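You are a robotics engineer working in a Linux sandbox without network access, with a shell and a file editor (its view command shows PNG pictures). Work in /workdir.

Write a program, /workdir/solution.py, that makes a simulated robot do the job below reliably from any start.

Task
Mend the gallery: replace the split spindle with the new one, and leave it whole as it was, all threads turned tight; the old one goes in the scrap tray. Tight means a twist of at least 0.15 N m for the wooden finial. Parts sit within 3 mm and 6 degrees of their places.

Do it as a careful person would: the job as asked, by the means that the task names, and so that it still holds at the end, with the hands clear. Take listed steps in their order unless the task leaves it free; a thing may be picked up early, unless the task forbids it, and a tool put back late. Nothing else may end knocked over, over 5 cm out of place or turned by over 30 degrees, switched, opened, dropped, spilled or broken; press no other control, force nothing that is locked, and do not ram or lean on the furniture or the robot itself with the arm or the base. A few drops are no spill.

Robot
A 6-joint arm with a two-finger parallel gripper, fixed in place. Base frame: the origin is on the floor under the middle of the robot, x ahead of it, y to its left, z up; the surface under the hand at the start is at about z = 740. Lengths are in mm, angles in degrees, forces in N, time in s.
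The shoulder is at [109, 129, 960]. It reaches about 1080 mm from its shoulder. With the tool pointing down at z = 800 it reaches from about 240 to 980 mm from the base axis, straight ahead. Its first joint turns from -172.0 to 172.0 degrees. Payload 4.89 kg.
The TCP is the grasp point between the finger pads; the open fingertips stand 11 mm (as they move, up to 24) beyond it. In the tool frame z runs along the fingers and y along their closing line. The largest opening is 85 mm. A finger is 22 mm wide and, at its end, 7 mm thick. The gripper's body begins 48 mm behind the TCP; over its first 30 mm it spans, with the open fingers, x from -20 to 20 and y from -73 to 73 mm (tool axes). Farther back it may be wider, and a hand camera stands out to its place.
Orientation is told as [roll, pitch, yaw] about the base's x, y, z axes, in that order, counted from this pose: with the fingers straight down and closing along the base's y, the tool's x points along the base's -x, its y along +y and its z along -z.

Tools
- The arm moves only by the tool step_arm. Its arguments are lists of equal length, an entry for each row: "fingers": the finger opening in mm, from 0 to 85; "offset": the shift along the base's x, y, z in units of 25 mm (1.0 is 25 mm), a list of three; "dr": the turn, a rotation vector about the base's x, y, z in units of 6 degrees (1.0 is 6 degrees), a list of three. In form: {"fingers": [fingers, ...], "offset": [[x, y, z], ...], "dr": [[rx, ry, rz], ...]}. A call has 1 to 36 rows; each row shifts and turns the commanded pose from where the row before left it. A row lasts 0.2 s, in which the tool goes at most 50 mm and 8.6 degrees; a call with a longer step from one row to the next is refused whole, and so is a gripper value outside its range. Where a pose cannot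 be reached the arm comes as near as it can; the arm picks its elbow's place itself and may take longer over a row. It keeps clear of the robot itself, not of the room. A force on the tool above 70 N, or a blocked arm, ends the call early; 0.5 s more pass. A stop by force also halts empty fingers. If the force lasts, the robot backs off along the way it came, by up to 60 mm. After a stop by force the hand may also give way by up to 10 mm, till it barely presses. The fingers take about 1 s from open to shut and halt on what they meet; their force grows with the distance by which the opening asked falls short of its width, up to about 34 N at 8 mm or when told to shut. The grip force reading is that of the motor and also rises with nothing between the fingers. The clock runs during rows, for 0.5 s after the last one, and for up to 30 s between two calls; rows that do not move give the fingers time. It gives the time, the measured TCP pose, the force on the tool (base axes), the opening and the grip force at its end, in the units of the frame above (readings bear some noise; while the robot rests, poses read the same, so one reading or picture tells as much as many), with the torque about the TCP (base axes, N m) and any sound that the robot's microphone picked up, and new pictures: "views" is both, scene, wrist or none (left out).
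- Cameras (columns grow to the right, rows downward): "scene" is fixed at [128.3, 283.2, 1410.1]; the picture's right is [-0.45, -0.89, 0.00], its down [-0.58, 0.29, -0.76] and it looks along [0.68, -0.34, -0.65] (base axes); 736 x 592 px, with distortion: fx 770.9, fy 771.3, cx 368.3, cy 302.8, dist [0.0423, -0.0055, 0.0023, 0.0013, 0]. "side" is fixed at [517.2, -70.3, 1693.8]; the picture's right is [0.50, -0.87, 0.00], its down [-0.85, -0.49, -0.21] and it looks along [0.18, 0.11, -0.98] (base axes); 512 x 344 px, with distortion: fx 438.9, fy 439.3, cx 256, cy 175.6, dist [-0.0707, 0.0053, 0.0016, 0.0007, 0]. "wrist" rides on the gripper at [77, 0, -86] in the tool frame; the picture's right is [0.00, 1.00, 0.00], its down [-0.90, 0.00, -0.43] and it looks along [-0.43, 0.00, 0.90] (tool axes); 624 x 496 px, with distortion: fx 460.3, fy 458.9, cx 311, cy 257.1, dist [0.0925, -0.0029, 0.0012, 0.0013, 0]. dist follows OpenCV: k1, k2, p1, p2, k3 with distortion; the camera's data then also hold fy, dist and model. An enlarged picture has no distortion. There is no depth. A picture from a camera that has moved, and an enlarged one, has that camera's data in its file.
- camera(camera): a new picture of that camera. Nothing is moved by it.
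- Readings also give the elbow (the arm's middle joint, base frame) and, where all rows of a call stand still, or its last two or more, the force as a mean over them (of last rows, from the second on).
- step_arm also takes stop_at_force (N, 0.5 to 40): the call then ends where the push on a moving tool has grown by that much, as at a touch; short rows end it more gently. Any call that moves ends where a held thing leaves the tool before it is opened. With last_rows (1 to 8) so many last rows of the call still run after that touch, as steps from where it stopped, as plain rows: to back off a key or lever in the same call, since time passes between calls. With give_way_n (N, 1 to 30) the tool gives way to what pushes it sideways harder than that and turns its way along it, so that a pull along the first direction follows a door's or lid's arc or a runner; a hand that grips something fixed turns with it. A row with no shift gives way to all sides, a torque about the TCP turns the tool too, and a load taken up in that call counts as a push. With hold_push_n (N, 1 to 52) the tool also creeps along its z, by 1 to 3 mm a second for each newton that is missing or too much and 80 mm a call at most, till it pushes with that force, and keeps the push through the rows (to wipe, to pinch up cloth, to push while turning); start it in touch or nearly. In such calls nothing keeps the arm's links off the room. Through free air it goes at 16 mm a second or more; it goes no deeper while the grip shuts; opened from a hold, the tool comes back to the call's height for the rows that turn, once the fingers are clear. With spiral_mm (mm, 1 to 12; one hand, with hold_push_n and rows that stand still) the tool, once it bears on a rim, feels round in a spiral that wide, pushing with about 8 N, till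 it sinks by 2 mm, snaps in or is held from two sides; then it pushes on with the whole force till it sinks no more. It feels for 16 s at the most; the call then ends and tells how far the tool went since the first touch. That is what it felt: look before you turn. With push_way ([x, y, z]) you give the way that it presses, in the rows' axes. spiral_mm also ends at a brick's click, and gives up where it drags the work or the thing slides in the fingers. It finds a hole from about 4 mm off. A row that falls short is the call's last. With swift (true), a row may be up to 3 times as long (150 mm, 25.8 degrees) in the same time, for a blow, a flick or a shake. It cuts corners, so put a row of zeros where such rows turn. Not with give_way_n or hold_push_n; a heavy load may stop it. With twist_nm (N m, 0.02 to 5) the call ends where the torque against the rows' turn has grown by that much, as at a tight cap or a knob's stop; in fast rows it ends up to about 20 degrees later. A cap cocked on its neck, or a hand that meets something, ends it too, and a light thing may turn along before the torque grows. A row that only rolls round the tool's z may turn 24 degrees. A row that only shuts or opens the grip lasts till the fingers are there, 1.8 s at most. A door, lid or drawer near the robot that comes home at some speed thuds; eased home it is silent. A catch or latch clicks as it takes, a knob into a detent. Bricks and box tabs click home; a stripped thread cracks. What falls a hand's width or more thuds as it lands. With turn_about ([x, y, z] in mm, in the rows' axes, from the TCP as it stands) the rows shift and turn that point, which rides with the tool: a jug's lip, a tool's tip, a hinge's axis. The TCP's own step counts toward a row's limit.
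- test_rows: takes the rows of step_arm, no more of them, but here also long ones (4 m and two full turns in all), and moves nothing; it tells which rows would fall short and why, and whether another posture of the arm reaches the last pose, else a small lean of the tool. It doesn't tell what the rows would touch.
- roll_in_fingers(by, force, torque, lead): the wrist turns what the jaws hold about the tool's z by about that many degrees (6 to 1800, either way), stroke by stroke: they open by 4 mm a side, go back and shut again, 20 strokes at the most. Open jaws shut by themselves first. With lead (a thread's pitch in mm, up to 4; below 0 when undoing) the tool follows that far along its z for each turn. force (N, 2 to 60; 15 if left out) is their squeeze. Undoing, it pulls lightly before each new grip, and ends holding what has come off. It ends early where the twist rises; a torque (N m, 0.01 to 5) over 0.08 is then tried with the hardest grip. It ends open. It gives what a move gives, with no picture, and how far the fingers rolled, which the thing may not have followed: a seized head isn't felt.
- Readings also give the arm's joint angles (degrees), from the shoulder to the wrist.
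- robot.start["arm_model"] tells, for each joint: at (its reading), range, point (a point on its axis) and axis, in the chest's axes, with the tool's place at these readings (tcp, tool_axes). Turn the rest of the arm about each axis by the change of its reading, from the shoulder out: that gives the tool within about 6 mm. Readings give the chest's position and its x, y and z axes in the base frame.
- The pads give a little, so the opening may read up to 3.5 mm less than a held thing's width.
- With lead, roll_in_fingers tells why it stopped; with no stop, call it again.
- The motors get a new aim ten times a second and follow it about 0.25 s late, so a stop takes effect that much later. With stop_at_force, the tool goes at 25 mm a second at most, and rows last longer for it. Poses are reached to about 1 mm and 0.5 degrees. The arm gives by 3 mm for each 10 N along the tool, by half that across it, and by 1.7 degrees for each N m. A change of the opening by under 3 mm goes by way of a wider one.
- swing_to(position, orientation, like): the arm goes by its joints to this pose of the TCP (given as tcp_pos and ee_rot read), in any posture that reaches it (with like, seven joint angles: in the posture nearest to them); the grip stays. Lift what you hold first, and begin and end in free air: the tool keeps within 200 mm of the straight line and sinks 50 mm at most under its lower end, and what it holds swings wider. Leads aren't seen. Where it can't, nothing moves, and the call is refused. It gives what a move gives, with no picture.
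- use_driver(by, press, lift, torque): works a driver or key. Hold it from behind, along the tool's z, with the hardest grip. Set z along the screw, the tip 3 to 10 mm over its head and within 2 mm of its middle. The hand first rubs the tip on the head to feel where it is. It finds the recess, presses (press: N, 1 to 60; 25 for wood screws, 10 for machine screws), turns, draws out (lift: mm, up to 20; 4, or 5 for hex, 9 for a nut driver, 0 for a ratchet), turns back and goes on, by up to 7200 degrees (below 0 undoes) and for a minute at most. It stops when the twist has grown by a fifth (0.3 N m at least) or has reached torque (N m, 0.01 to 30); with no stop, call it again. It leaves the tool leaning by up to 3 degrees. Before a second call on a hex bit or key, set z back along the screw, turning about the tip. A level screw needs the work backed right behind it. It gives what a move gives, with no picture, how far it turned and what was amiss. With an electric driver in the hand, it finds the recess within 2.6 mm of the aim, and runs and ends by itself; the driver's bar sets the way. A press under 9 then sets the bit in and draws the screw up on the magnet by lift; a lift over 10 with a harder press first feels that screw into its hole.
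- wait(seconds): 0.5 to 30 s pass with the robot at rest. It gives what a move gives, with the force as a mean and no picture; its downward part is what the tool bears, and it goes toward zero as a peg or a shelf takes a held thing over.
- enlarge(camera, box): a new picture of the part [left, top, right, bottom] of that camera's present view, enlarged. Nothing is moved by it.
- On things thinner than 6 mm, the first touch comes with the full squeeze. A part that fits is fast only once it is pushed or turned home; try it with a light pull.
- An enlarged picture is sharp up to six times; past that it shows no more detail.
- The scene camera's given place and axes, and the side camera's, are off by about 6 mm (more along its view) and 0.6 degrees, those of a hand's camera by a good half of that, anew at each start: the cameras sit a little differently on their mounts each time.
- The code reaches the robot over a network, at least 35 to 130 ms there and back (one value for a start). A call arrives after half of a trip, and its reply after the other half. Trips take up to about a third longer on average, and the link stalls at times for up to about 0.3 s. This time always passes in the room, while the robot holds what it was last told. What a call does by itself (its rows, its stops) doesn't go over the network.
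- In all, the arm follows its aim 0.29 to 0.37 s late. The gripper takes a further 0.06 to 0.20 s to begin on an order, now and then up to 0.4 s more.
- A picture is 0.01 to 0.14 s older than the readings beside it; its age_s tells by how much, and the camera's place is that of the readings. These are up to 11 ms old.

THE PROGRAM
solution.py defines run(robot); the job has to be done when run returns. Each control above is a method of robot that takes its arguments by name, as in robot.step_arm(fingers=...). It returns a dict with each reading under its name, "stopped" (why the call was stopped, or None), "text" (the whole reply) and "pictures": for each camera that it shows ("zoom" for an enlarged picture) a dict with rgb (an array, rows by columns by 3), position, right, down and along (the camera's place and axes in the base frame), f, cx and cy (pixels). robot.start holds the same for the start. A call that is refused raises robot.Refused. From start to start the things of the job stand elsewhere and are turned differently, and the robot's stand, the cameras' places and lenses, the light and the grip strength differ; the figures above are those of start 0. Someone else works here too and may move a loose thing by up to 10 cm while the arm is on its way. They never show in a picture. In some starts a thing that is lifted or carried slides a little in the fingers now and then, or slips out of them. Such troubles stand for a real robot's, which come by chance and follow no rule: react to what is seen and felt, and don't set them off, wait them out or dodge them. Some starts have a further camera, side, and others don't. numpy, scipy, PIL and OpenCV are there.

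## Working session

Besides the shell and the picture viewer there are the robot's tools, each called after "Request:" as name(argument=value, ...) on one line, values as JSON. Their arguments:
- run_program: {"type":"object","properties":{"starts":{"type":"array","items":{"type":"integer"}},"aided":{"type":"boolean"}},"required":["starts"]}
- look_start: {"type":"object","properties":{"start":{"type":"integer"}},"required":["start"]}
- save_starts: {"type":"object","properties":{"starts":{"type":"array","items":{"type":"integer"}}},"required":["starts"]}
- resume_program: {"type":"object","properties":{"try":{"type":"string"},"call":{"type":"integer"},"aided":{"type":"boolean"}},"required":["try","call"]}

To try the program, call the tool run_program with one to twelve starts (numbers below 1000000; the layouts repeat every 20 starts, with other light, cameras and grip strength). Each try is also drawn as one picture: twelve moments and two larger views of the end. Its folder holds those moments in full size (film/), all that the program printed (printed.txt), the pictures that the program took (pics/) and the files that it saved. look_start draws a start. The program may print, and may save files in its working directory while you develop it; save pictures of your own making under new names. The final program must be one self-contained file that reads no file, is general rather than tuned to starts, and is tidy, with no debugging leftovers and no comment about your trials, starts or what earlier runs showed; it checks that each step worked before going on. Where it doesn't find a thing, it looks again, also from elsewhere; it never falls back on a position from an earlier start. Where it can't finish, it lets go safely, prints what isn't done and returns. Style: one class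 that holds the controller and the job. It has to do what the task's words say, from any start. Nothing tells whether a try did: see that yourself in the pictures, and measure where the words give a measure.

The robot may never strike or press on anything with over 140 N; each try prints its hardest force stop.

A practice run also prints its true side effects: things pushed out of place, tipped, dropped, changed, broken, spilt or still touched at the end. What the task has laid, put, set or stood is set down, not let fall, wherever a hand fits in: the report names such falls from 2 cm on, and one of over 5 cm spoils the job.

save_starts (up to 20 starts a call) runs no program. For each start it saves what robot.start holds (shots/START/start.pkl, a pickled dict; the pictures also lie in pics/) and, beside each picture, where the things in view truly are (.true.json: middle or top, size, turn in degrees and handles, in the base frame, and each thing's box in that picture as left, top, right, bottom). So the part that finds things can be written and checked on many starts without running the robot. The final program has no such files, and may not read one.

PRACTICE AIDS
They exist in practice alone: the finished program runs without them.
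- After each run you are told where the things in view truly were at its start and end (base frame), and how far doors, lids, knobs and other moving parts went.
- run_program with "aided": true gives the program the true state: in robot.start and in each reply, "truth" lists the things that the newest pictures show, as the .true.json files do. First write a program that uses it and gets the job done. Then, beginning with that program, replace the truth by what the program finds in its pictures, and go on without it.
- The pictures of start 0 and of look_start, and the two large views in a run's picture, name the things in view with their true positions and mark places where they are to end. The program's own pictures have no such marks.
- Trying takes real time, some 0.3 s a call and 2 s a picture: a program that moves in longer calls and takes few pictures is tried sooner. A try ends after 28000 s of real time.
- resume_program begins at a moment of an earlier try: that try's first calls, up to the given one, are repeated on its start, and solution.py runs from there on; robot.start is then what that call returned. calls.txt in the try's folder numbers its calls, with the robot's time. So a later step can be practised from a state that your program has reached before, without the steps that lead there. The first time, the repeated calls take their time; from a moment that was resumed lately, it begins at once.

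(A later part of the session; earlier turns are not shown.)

View /workdir/runs/051_start1015/film.png

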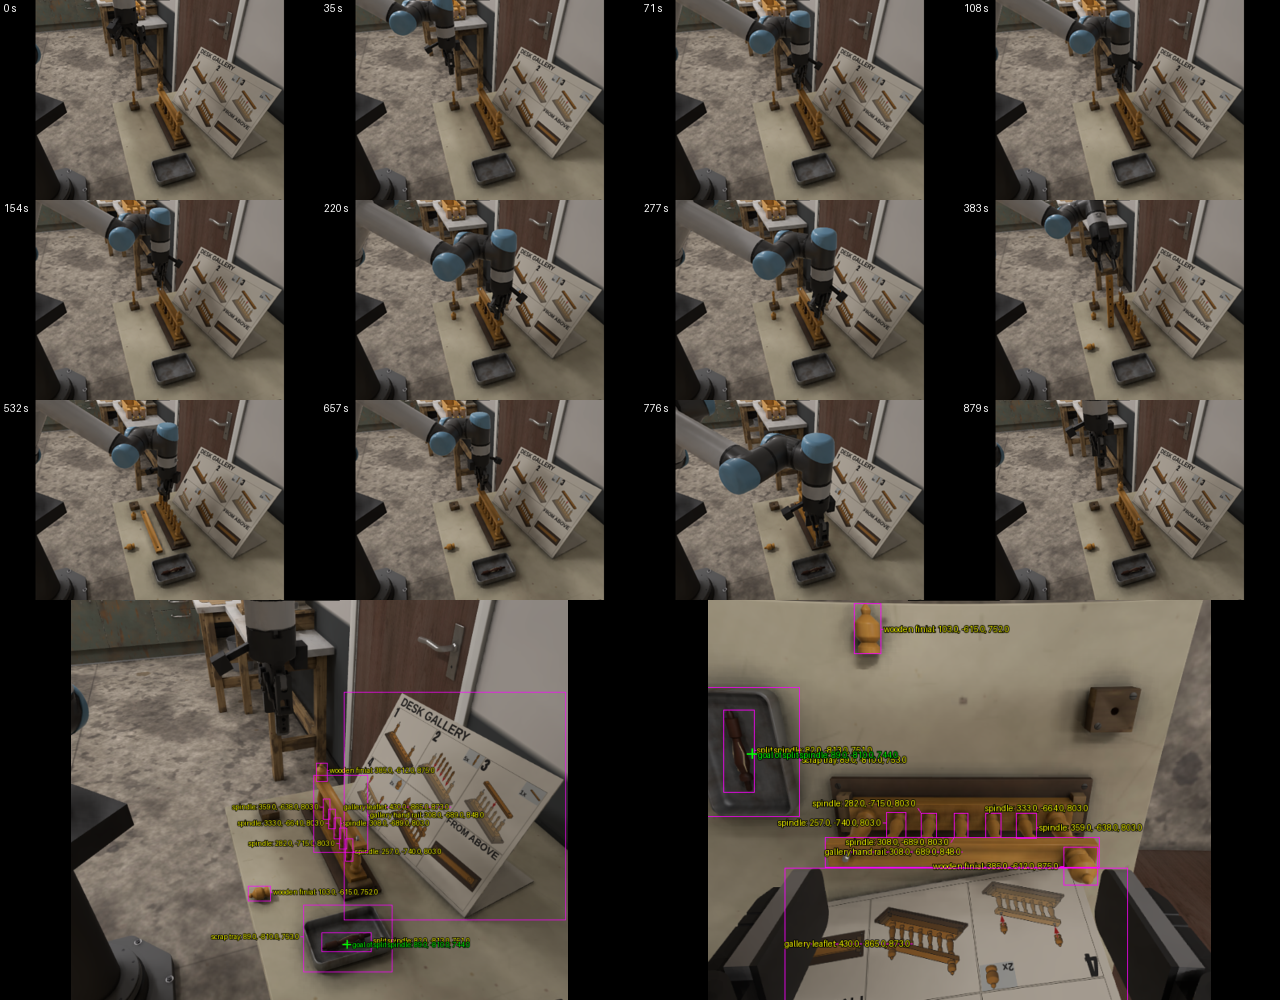

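```bash
cd /workdir; ls; cat src/d_motion.py; cat runs/051_start1015/printed.txt
```

```text
__pycache__
build.sh
dev
final.py
m.png
m2.png
m_scene_0.png
m_scene_12.png
m_scene_18.png
m_scene_6.png
m_wrist_0.png
m_wrist_12.png
m_wrist_18.png
m_wrist_6.png
ov.py
pics
runs
shots
solution.py
src
start0

# ----------------------------------------------------------------- the job

class GalleryMender:
    """Drives the robot through the repair. A step that goes wrong raises RuntimeError."""

    def __init__(self, robot):
        self.robot = robot
        self.troubles = (RuntimeError, ValueError, robot.Refused)
        self.reading = robot.start
        self.shoulder = (np.array(robot.start["chest position"], float)
                         + np.array(robot.start["arm_model"]["point"][0]) @ np.array(robot.start["chest axes"]))
        self.aim = self.hand()
        self.doubt = np.array([1.0, 1.0, 1.0, 0.1, 0.1, 0.1])
        self.fingers = float(np.clip(robot.start["opening"], 0, 85))
        self.span = 0.0
        self.mount = inv(self.aim) @ camera_of(robot.start["pictures"]["wrist"])
        self.gallery = self.tray = self.tray_home = self.table = self.leaflet = None
        self.rail = self.old = self.new = self.held = self.in_hand = None
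        self.finials, self.parts, self.fixed_wood, self.fixtures, self.blocked = [], [], [], [], []

    # ---- moving

    def hand(self):
        roll, pitch, yaw = self.reading["ee_rot"]
        return pose(self.reading["tcp_pos"], yaw, pitch, roll)

    def force(self):
        return np.array(self.reading.get("mean force") or self.reading["force"], float)

    def note(self, reply, noise, unknown):
        """Take in a reply and bring the estimate of the commanded pose up to date.

        Rows count from the commanded pose, which the readings show only with noise and with the
        arm's give. unknown marks the axes along which the call has left it at an unknown place.
        """
        self.reading = reply
        hand = self.hand()
        give = 0.15 * (self.force() + hand[:3, 2] * (self.force() @ hand[:3, 2]))
        error = np.concatenate([hand[:3, 3] - give - self.aim[:3, 3], turn_between(self.aim, hand)])
        noise = np.array([noise] * 3 + [0.3] * 3)
        self.doubt += np.where(unknown | (np.abs(error) > 4 * noise + 1.5), 1e6, 0.001)
        gain = self.doubt / (self.doubt + noise ** 2)
        self.doubt *= 1 - gain
        point = self.aim[:3, 3] + (gain * error)[:3]
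        self.aim = nudge(np.concatenate([STILL, (gain * error)[3:]])) @ self.aim
        self.aim[:3, 3] = point
        if self.held is not None:
            self.held.pose = hand @ self.in_hand
            if reply["opening"] < self.span - 7 or "left the tool" in (reply["stopped"] or ""):
                part, self.held = self.held, None
                part.state = "lost"
                raise RuntimeError(f"the {part.name} slipped from the fingers")

    def send(self, poses, **options):
        """Run rows through these poses. Returns why they were stopped, or None."""
        for done in range(0, len(poses), 36):
            rows = [self.aim] + poses[done:done + 36]
            shifts = np.array([b[:3, 3] - a[:3, 3] for a, b in zip(rows, rows[1:])])
            turns = np.array([turn_between(a, b) for a, b in zip(rows, rows[1:])])
            reply = self.robot.step_arm(fingers=[self.fingers] * len(shifts),
                                        offset=(shifts / 25).round(5).tolist(),
                                        dr=(turns / 6).round(5).tolist(), **options)
            steps = np.abs(np.hstack([shifts, turns])).max(0)
            speed = norm(steps[:3])
            unknown = (steps > 0.3) & bool(reply["stopped"]) | ("hold_push_n" in options or "give_way_n" in options)
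            self.aim = rows[-1].copy()
            self.note(reply, 0.5 + speed / 20 if speed > 0.3 else 1.5, unknown)
            if reply["stopped"]:
                return reply["stopped"]
        return None

    def way(self, start, goal, speed):
        """Poses from one to the other that keep within the arm's reach and the last joint's range."""
        rolls = [roll_of(self.shoulder, hand) for hand in (start, goal)]
        lean = np.degrees(np.arccos(min(start[:3, 2] @ goal[:3, 2], 1.0)))
        fewest = int(max(norm(goal[:3, 3] - start[:3, 3]) / speed, np.hypot(rolls[1] - rolls[0], lean) / 8)) + 1
        for count in range(fewest, 3 * fewest + 9):
            poses = [start]
            for share in np.linspace(0, 1, count + 1)[1:]:
                blend = (1 - share) * start + share * goal
                hand = hand_at(self.shoulder, blend[:3, 3], blend[:3, 2], np.interp(share, (0, 1), rolls))
                poses.append(drawn_in(self.shoulder, hand))
            if all(norm(turn_between(a, b)) < 8.3 and norm(a[:3, 3] - b[:3, 3]) < 49
                   for a, b in zip(poses, poses[1:])):
                return poses[1:]
        raise RuntimeError("the arm can't go that way")

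    def move(self, goal, speed=45.0, rest=0, **options):
        """A straight move through free air."""
        poses = self.way(self.aim, goal, speed)
        stopped = self.send(poses + poses[-1:] * rest, **options)
        if stopped or norm(self.aim[:3, 3] - poses[-1][:3, 3]) > 8:
            raise RuntimeError(f"a move fell short: {stopped}")

    def heading(self, frame):
        return bearing(frame[:3, 3] - self.shoulder)

    def face(self, heading):
        """Turn the whole arm about its first joint toward a heading, as far as it goes."""
        by = wrap(heading - self.heading(self.aim))
        turns = np.linspace(0, by, int(abs(by) / 3) + 2)[1:]
        stopped = self.send([pose(self.shoulder, turn) @ pose(-self.shoulder) @ self.aim for turn in (*turns, by)])
        if stopped:
            raise RuntimeError(f"the arm met something: {stopped}")

    def rise(self, by, speed=20.0, **options):
        self.move(shifted(self.aim, by * UP), speed, **options)

    def touch(self, depth, force, speed=3.0):
        """Go down until something is felt; True if it was."""
        return bool(self.send(self.way(self.aim, shifted(self.aim, -depth * UP), speed), stop_at_force=force))

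    def roll(self, by, step=23.9, **options):
        count = int(np.ceil(abs(by) / step))
        return self.send([self.aim @ pose(yaw=by * (k + 1) / count) for k in range(count)], **options)

    def set_fingers(self, opening):
        self.fingers = float(opening)
        self.send([self.aim])

    def open_fingers(self):
        self.set_fingers(self.span + PLAY)

    def press(self, force, spiral):
        """Push down and feel round until the held part has sunk into its place."""
        self.send([self.aim] * 5, hold_push_n=force, spiral_mm=spiral, push_way=[0, 0, -1])

    # ---- keeping clear

    def obstacles(self, but=None, tray=True):
        """Boxes around all that stands on the table, but for one part."""
        boxes = [self.leaflet, *self.fixtures]
        boxes += [bounds(part.shape, part.pose) for part in self.parts
                  if part is not but and part.state in ("placed", "loose")]
        if tray and self.tray is not None:
            x, y, z = TRAY_SIZE
            walls = [block((-x, x), (side * y, side * (y - 5)), (0, z)) for side in (-1, 1)]
            walls += [block((side * x, side * (x - 5)), (-y, y), (0, z)) for side in (-1, 1)]
            boxes += [bounds(wall, self.tray) for wall in walls]
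        return boxes

    def body(self, hand, opening, laden=True):
        """Points that fill the hand and what it holds."""
        points = hand_points(self.shoulder, hand, opening)
        if self.held is None or not laden:
            return points
        return np.vstack([points, apply(hand @ self.in_hand, self.held.filling)])

    def clearance(self, hand, opening, boxes, backs=WAY_IN, laden=True, sink=1.0):
        """How far the hand stays from the obstacles on its way in to a pose; 0 if it can't go there."""
        if tilt_of(hand) > MOST_LEAN or not in_reach(self.shoulder, hand):
            return 0.0
        if any(norm((hand - other)[:3, 3]) < 6 and norm(turn_between(hand, other)) < 20 for other in self.blocked):
            return 0.0
        gap = 999.0 * (hand_points(self.shoulder, hand, opening)[:, 2].min() > TABLE_Z - sink)
        for back in backs:
            if gap > 0:
                gap = min(gap, distance(self.body(backed(hand, back), opening, laden), boxes))
        return gap

    def travel(self, goal, rest=0):
        """Go up as far as need be, across, and down to the goal."""
        boxes = self.obstacles()
        lowest = max(self.aim[2, 3], goal[2, 3])
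        opening = max(self.fingers, self.reading["opening"])
        best = (-1.0, None, None)
        for height in np.arange(lowest, max(lowest, TABLE_Z + 380) + 1, 15):
            start, end = (drawn_in(self.shoulder, shifted(hand, (height - hand[2, 3]) * UP))
                          for hand in (self.aim, goal))
            points = np.vstack([self.body(hand, opening) for hand in [start] + self.way(start, end, 15)])
            best = max(best, (min(distance(points, boxes), points[:, 2].min() - TABLE_Z), start, end), key=first)
            if best[0] > 14:
                break
        gap, start, end = best
        if gap < 3:
            raise RuntimeError("no free way for the hand")
        speed = 45.0 if self.held is None else 30.0
        for stop in [hand for hand, low in ((start, self.aim), (end, goal)) if hand[2, 3] > low[2, 3] + 1] + [goal]:
            points = np.vstack([self.body(hand, opening) for hand in self.way(self.aim, stop, 15)])
            guard = {"stop_at_force": 15} if distance(points, boxes) < 8 else {}
            self.move(stop, 5 if guard else speed, rest if stop is goal else 0, **guard)

    # ---- looking

    def look(self):
        view = make_view(self.robot.camera(camera="wrist")["pictures"]["wrist"], self.hand() @ self.mount)
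        view.hidden |= silhouette(view, finger_shape(self.reading["opening"]), self.hand())
        return view

    def look_from(self, hand):
        if self.held is None:
            self.fingers = 85.0
        self.travel(hand, rest=1)
        return self.look()

    def fixed_views(self):
        for name in self.robot.start["pictures"]:
            if name != "wrist":
                picture = self.robot.camera(camera=name)["pictures"][name]
                yield make_view(picture, camera_of(picture))

    def lookout(self, point, height, aside):
        """A pose of the hand from which its camera looks down on a point of the table."""
        boxes = self.obstacles()
        facing, outward = bearing(self.gallery[:, 1]), bearing(point - self.shoulder)
        for yaw, back, pitch in ((facing, 0, 0), (facing, 50, 0), (outward, 50, 0), (facing, 110, -15),
                                 (outward, 110, -15), (facing, 190, -30), (outward, 190, -30)):
            hand = pose((point[0], point[1], TABLE_Z + height), yaw) @ pose(np.add(aside, (-back, 0, 0)), pitch=pitch)
            if self.clearance(hand, 85, boxes, backs=[0]) > 14:
                return hand
        return None

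    def views_of(self, points, height, asides=(STILL,)):
        for point in points:
            for aside in asides:
                hand = self.lookout(point, height, aside)
                if hand is not None:
                    yield self.look_from(hand)

    def sweep(self, near):
        """Points from above which the whole work place is seen, the nearest first."""
        return sorted(apply(self.gallery, lattice((-160, 70, 300), (-130, 10), [0])), key=lambda p: norm(p - near))

    def wood_around(self, part):
        return self.fixed_wood + [piece for other in self.parts if other is not part and other.state != "lost"
                                  for piece in placed(other.shape, other.pose)]

Trying to take off the hand rail: the hand rail slipped from the fingers
Trying to screw on the right finial: a move fell short: None
Trying to screw on the right finial: a move fell short: None
Trying to screw on the right finial: a move fell short: None
Trying to back off: a move fell short: None
Trying to screw on the right finial: a move fell short: None
Trying to screw on the right finial: a move fell short: None
Trying to have the split spindle in the tray: a move fell short: None
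Trying to have the split spindle in the tray: a move fell short: None
Trying to have the split spindle in the tray: a move fell short: None
Trying to have the split spindle in the tray: a move fell short: None
Trying to have the split spindle in the tray: a move fell short: None
Not done: screw on the right finial; have the split spindle in the tray
```

```bash
cd /workdir; cat src/b_model.py; cat src/a_geometry.py
```

```text
# --------------------------------------------------------------- the parts

TABLE_Z = 740.0
POSTS = (-110.0, 110.0)
SLOTS = (-72.0, -36.0, 0.0, 36.0, 72.0)
SLOT_Z, RAIL_Z, FINIAL_Z, STUD_TOP = 17.0, 101.0, 115.0, 123.0
TENON = 13.0
THREAD_PITCH, THREAD_TURNS = 1.0, 6.2
TIGHT = 0.25
PLAY, TIGHT_PLAY, MOST_LEAN = 13.0, 8.0, 61.0
WAY_IN = (0, 20, 45, 80, 120, 160)
SPINDLE_TURNS = (45, 90, 135, 75, 105, 0, 180)
TRAY_SIZE = (45.0, 70.0, 26.0)
TRAY_FLOOR, TRAY_LEEWAY = 4.0, 40.0
LEAFLET_WIDTH, LEAFLET_LEAN, LEAFLET_NEAREST = 420.0, 26.0, 45.0

SPINDLE_PROFILE = [(0, 2), (2, 3.5), (13, 3.5), (13, 6.6), (18, 6.6), (22.5, 4.4), (34.1, 7.3),
                   (61.2, 3.5), (64.1, 6.2), (84, 6.2), (84, 3.4), (88, 3.4), (92, 1.5)]
FINIAL_PROFILE = [(0, 10.8), (4.9, 10.6), (8.8, 7), (14.1, 11.7), (25.3, 11.7), (32.6, 3.9),
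                  (36.7, 4.5), (41.3, 0.9)]
POST_PROFILE = [(30, 10.6), (38.7, 10.4), (42.7, 6.6), (56.6, 10.1), (84.7, 6.1), (92.1, 10.1), (101, 10.1)]
SPINDLE = lathe(SPINDLE_PROFILE)
FINIAL = lathe(FINIAL_PROFILE)
TRAY = [np.vstack([piece for corner in lattice((-35, 35), (-60, 60), [0])
                   for piece in placed(lathe([(0, 8), (26, 10)]), pose(corner))])]
RAIL = block((-129.4, 129.4), (-12.6, 12.6), (0.5, 13.5))
FRAME = block((-129.6, 129.6), (-16.8, 16.8), (9.6, 30.3)) + [
    piece for x in POSTS for piece in placed(lathe(POST_PROFILE), pose((x, 0, 0)))]
GALLERY = (FRAME + placed(RAIL, pose((0, 0, RAIL_Z)))
           + [piece for x in POSTS for piece in placed(FINIAL, pose((x, 0, FINIAL_Z)))]
           + [piece for x in SLOTS for piece in placed(SPINDLE, pose((x, 0, SLOT_Z)))])


# width: what the fingers read on it; falls: the pitch and roll in which it may come to rest;
# rests: those in which it is set down, the most useful first.
FINIAL_KIND = dict(shape=FINIAL, width=23.5, falls=((0, 0), (90, 0), (121, 0), (180, 0)), rests=((0, 0), (90, 0)))
SPINDLE_KIND = dict(shape=SPINDLE, width=13.0, falls=((0, 0), (90, 0)), rests=((90, 0), (55, 0)))
RAIL_KIND = dict(shape=RAIL, width=26.0, falls=((0, 0), (0, 90)),
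                 rests=((0, 0), (90, 0), (-90, 0), (0, 180), (0, 90), (0, -90)))


def new_part(name, kind, home, dark=False):
    """A part's record. Its state is "placed" (at home), "held", "loose" or "lost"."""
    points = np.vstack(kind["shape"])
    return SimpleNamespace(**kind, name=name, home=home, pose=home, state="placed", dark=dark,
                           middle=middle(kind["shape"]), missed_at=STILL,
                           filling=solid(*zip(points.min(0), points.max(0)), 13))


def resting(part, heading, pitch, roll):
    """A pose in which a part touches the table, its middle over the origin."""
    frame = pose(STILL, heading, pitch, roll) @ pose(-part.middle)
    return shifted(frame, (TABLE_Z - apply(frame, np.vstack(part.shape))[:, 2].min()) * UP)


def postures(part, heading):
    """The ways in which a part can rest on the table, with its long side along a heading."""
    return [resting(part, heading + turn, pitch, roll) for pitch, roll in part.falls
            for turn in ((0, 180) if pitch % 180 else (0,))]


def fingertip(opening):
    """How far the fingertips stand beyond the TCP."""
    return 24.0 - 13.0 * (max(opening - 8.0, 0.0) / 77.0) ** 2


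def finger_shape(opening):
    """What the fingers hide from the wrist camera, in the hand's frame (z up the fingers)."""
    tip, gap = -fingertip(opening), opening / 2
    return [piece for side in (-1, 1) for piece in
            block((-11, 11), (side * gap, side * (gap + 8)), (tip, tip + 40))
            + block((-15, 15), (side * (gap + 3), side * (gap + 24)), (tip + 10, 50))
            + block((-20, 20), (side * (gap + 3), side * 80), (tip + 42, 55))]


def side_grip(width, height, beyond, pitch, turn=0, axis=np.eye(4)):
    """A grip on a long part: the hand leans against its axis, and the pads end beyond that."""
    corner = (11 * np.sign(pitch + 90), 0, 0)
    hand = pose((beyond, 0, height), pitch=pitch) @ pose(UP * fingertip(width) - corner, turn)
    return SimpleNamespace(width=width, hand=axis @ hand)


def rail_grips(frame):
    """From above if it lies right way up; else leaning, so that it can be turned over by way of its end."""
    def group(rolls, leans, alongs):
        return [(frame, side_grip(14 if roll % 180 else 26, along, 6.3, lean - 90,
                                  axis=pose((0, 0, 7), turn, 0, roll) @ pose(pitch=90)))
                for roll in rolls for lean in leans for along in alongs for turn in (0, 180)]

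    others, alongs = (180, 90, -90), (-35, 0, -60, 35, 60, -90, 90)
    return [group([0], [0], alongs[:5]), group([0], [45], [0]), group([0], (0, 15, -15, 30, -30), alongs),
            group(others, [45], [0]), group(others, (0, 20, -20), alongs)]


def turned_grips(part, frame):
    """Along its axis if it stands; else leaning, so that it can be stood up; else anyhow."""
    finial, upright = part.shape is FINIAL, tilt_of(frame) < 12
    height, beyond = (20, 9.7) if finial else (74, 5)
    spins = sorted(range(-165, 181, 15), key=abs)
    if upright:
        facing = bearing(part.home[:, 0]) + (90 if finial else SPINDLE_TURNS[0])
        frames = [pose(frame[:3, 3], facing + spin) for spin in spins]
        groups = [[SimpleNamespace(width=part.width, hand=pose((0, 0, 29 if finial else 87)))],
                  [side_grip(part.width, 20 if finial else 76, 11, -45)]]
    else:
        frames = [pose(frame[:3, 3], bearing(frame[:, 2]), tilt_of(frame)) @ pose(yaw=spin) for spin in spins]
        groups = [[side_grip(part.width, height, beyond, pitch) for pitch in (-35, -45)],
                  [side_grip(part.width, height, beyond, -90, turn) for turn in (0, 180)]]
    yield from ([(spun, grip) for spun in (frames if upright else frames[:1]) for grip in group]
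                for group in (groups[::-1] if part.dark else groups))
    others = [side_grip(part.width, at, min(beyond, 7), pitch, turn)
              for pitch, turn in ((-90, 0), (-90, 180), (-65, 0), (-115, 180), (-40, 0), (-140, 180))
              for at in ((height,) if finial else (height, 32, 15))]
    others += [side_grip(41, 20.5, 5, -90, turn) for turn in (90, -90) if finial]
    yield [(spun, grip) for spun in frames for grip in others]
    awkward = [side_grip(part.width, at, 4, -90, turn) for turn in (0, 180, 15, -15, 165, 195)
               for at in ((12, 5, 26) if finial else (80, 10, 50))]
    yield [(spun, grip) for spun in frames for grip in awkward]


def grips(part, frame):
    """Groups of ways to take a part at a pose, the most useful first: that pose, spun to suit, and a grip."""
    for group in rail_grips(frame) if part.shape is RAIL else turned_grips(part, frame):
        ways = [(spun, grip) for spun, grip in group if tilt_of(spun @ grip.hand) < MOST_LEAN]
        if ways:
            yield ways


def backed(hand, by):
    """The hand drawn back, as nearly upward as the line of its fingers lets it."""
    way = UP - hand[:3, 1] * hand[2, 1]
    return shifted(hand, by * way / norm(way))


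# ----------------------------------------------------------------- the arm

# The hand's frame is the pose that the readings give: z up the fingers, y along their closing line.
WRIST = 242.0
SIDE_STEP, WRIST_LINK, ARM_REACH = 134.0, 100.0, 805.0
ROLL_LIMIT, STROKE = 171.0, 334.0

# Poses of the hand in the gallery's frame from which the wrist camera is calibrated.
SURVEY = [pose((0, -120, 335), 90), pose((40, 0, 270), 0), pose((70, -100, 190), 90, -40),
          pose((-70, -100, 190), 90, -40), pose((-40, 0, 270), 180)]
# Offsets of the hand for the views in which a loose part is measured.
TRIPOD = [(0, 45, 0), (0, -45, 0), (-70, 0, 0)]


def arm_axes(shoulder, point, up):
    """For a hand at a point: the axis of the shoulder's and elbow's joints, and the wrist link's."""
    out = point + WRIST * up - shoulder
    pan = np.arctan2(out[1], out[0]) - np.arcsin(min(SIDE_STEP / norm(out[:2]), 1.0))
    across = np.array([-np.sin(pan), np.cos(pan), 0.0])
    link = np.cross(across, up)
    return across, link / norm(link)


def roll_of(shoulder, hand):
    """The angle of the last joint at a pose of the hand."""
    link = arm_axes(shoulder, hand[:3, 3], hand[:3, 2])[1]
    return bearing(link @ hand[:3, :2])


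def hand_at(shoulder, point, up, roll):
    """The hand's pose for a place, a direction of the fingers and an angle of the last joint."""
    up = up / norm(up)
    link = arm_axes(shoulder, point, up)[1]
    hand = pose(point)
    hand[:3, :3] = np.column_stack([link, np.cross(up, link), up])
    return hand @ pose(yaw=-roll)


def stretch(shoulder, hand):
    """The distance that the upper arm and the forearm have to span."""
    across, link = arm_axes(shoulder, hand[:3, 3], hand[:3, 2])
    out = apply(hand, (0, 0, WRIST)) - WRIST_LINK * link - shoulder
    return norm(out - across * (out @ across))


def in_reach(shoulder, hand):
    across = arm_axes(shoulder, hand[:3, 3], hand[:3, 2])[0]
    return (abs(across @ hand[:3, 2]) < 0.9 and 200 < stretch(shoulder, hand) < ARM_REACH
            and abs(roll_of(shoulder, hand)) <= ROLL_LIMIT)


def drawn_in(shoulder, hand):
    """A pose of the hand, brought toward the shoulder if the arm can't stretch so far."""
    inward = (shoulder - hand[:3, 3]) * (1, 1, 0)
    return shifted(hand, 1.2 * max(stretch(shoulder, hand) - ARM_REACH - 5, 0) * inward / norm(inward))


def solid(xs, ys, zs, step):
    return lattice(*(np.linspace(low, high, int(np.ceil(abs(high - low) / step)) + 1)
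                     for low, high in (xs, ys, zs)))


def hand_points(shoulder, hand, opening):
    """Points that fill the fingers, the gripper, its camera, the box opposite that, and the wrist."""
    tip, gap = -fingertip(opening), opening / 2
    wide = min(gap + 42, 73)
    points = [solid((-20, 20), (-wide, wide), (44, 78), 15),
              solid((-38, 38), (-45, 45), (78, 140), 20),
              solid((-42, 42), (-42, 42), (140, WRIST + 50), 28),
              solid((-102, -52), (-20, 20), (76, 125), 17),
              solid((44, 55), (-18, 18), (82, 122), 14)]
    for side in (-1, 1):
        points += [solid((-10, 10), (side * gap, side * (gap + 7)), (tip + 1, tip + 12), 10),
                   solid((-12, 12), (side * gap, side * (gap + 15)), (tip + 13, tip + 38), 12),
                   solid((-17, 17), (side * gap, side * (gap + 28)), (tip + 42, 48), 14)]
    across, link = arm_axes(shoulder, hand[:3, 3], hand[:3, 2])
    axes = np.array([link, across, np.cross(link, across)])
    wrist = solid((-WRIST_LINK - 50, 0), (-170, 55), (-50, 50), 34) @ axes + apply(hand, (0, 0, WRIST))
    return np.vstack([apply(hand, np.vstack(points)), wrist])


def bounds(shape, frame):
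    """An obstacle: the box around a shape."""
    points = np.vstack(shape)
    return SimpleNamespace(into=inv(frame), low=points.min(0), high=points.max(0))


def distance(points, boxes):
    gaps = [999.0]
    for box in boxes:
        local = apply(box.into, points)
        gaps.append(norm(local - np.clip(local, box.low, box.high), axis=1).min())
    return min(gaps)

"""Mend the desk gallery: swap its split spindle for the spare one.

The robot unscrews both finials, lifts the hand rail off, lays the split spindle
in the scrap tray, sets the spare one in, puts the rail back and screws the
finials tight. Things are found by fitting their shapes to pictures, parts are
set down by feel, and a step that goes wrong is tried again.

Lengths are in mm, angles in degrees. A pose is a 4 x 4 matrix in the base
frame. The gallery's frame has x along its rails, y away from the robot and
its origin on the table. A shape is a list of convex point sets.
"""
from itertools import chain, product
from operator import itemgetter
from types import SimpleNamespace

import cv2
import numpy as np
from scipy.optimize import least_squares
from scipy.spatial.transform import Rotation

inv = np.linalg.inv
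norm = np.linalg.norm
first, second = itemgetter(0), itemgetter(1)
UP = np.array([0.0, 0.0, 1.0])
STILL = np.zeros(3)


# ---------------------------------------------------------------- geometry

def pose(at=STILL, yaw=0.0, pitch=0.0, roll=0.0):
    result = np.eye(4)
    result[:3, :3] = Rotation.from_euler("xyz", [roll, pitch, yaw], degrees=True).as_matrix()
    result[:3, 3] = at
    return result


def nudge(six):
    """The pose of a shift and a rotation vector."""
    result = np.eye(4)
    result[:3, :3] = Rotation.from_rotvec(six[3:], degrees=True).as_matrix()
    result[:3, 3] = six[:3]
    return result


def turn_between(start, end):
    """The rotation vector, in base axes, from one pose to another."""
    return Rotation.from_matrix(end[:3, :3] @ start[:3, :3].T).as_rotvec(degrees=True)


def apply(frame, points):
    return np.asarray(points, float) @ frame[:3, :3].T + frame[:3, 3]


def shifted(frame, by):
    return pose(by) @ frame


def bearing(vector):
    return float(np.degrees(np.arctan2(vector[1], vector[0])))


def wrap(angle, period=360.0):
    return (angle + period / 2) % period - period / 2


def lattice(xs, ys, zs):
    return np.stack(np.meshgrid(xs, ys, zs, indexing="ij"), -1).reshape(-1, 3).astype(float)


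def block(xs, ys, zs):
    return [lattice(xs, ys, zs)]


def lathe(profile):
    """A turned shape from (height, radius) pairs."""
    angles = np.linspace(0, 2 * np.pi, 24, endpoint=False)
    rings = [np.column_stack([r * np.cos(angles), r * np.sin(angles), np.full(24, h)])
             for h, r in profile]
    return [np.vstack(pair) for pair in zip(rings, rings[1:])]


def placed(shape, frame):
    return [apply(frame, piece) for piece in shape]


def middle(shape):
    points = np.vstack(shape)
    return (points.min(0) + points.max(0)) / 2


def tilt_of(frame):
    return float(np.degrees(np.arccos(np.clip(frame[2, 2], -1, 1))))


def corners_of(shape):
    points = np.vstack(shape)
    return lattice(*zip(points.min(0), points.max(0)))
```

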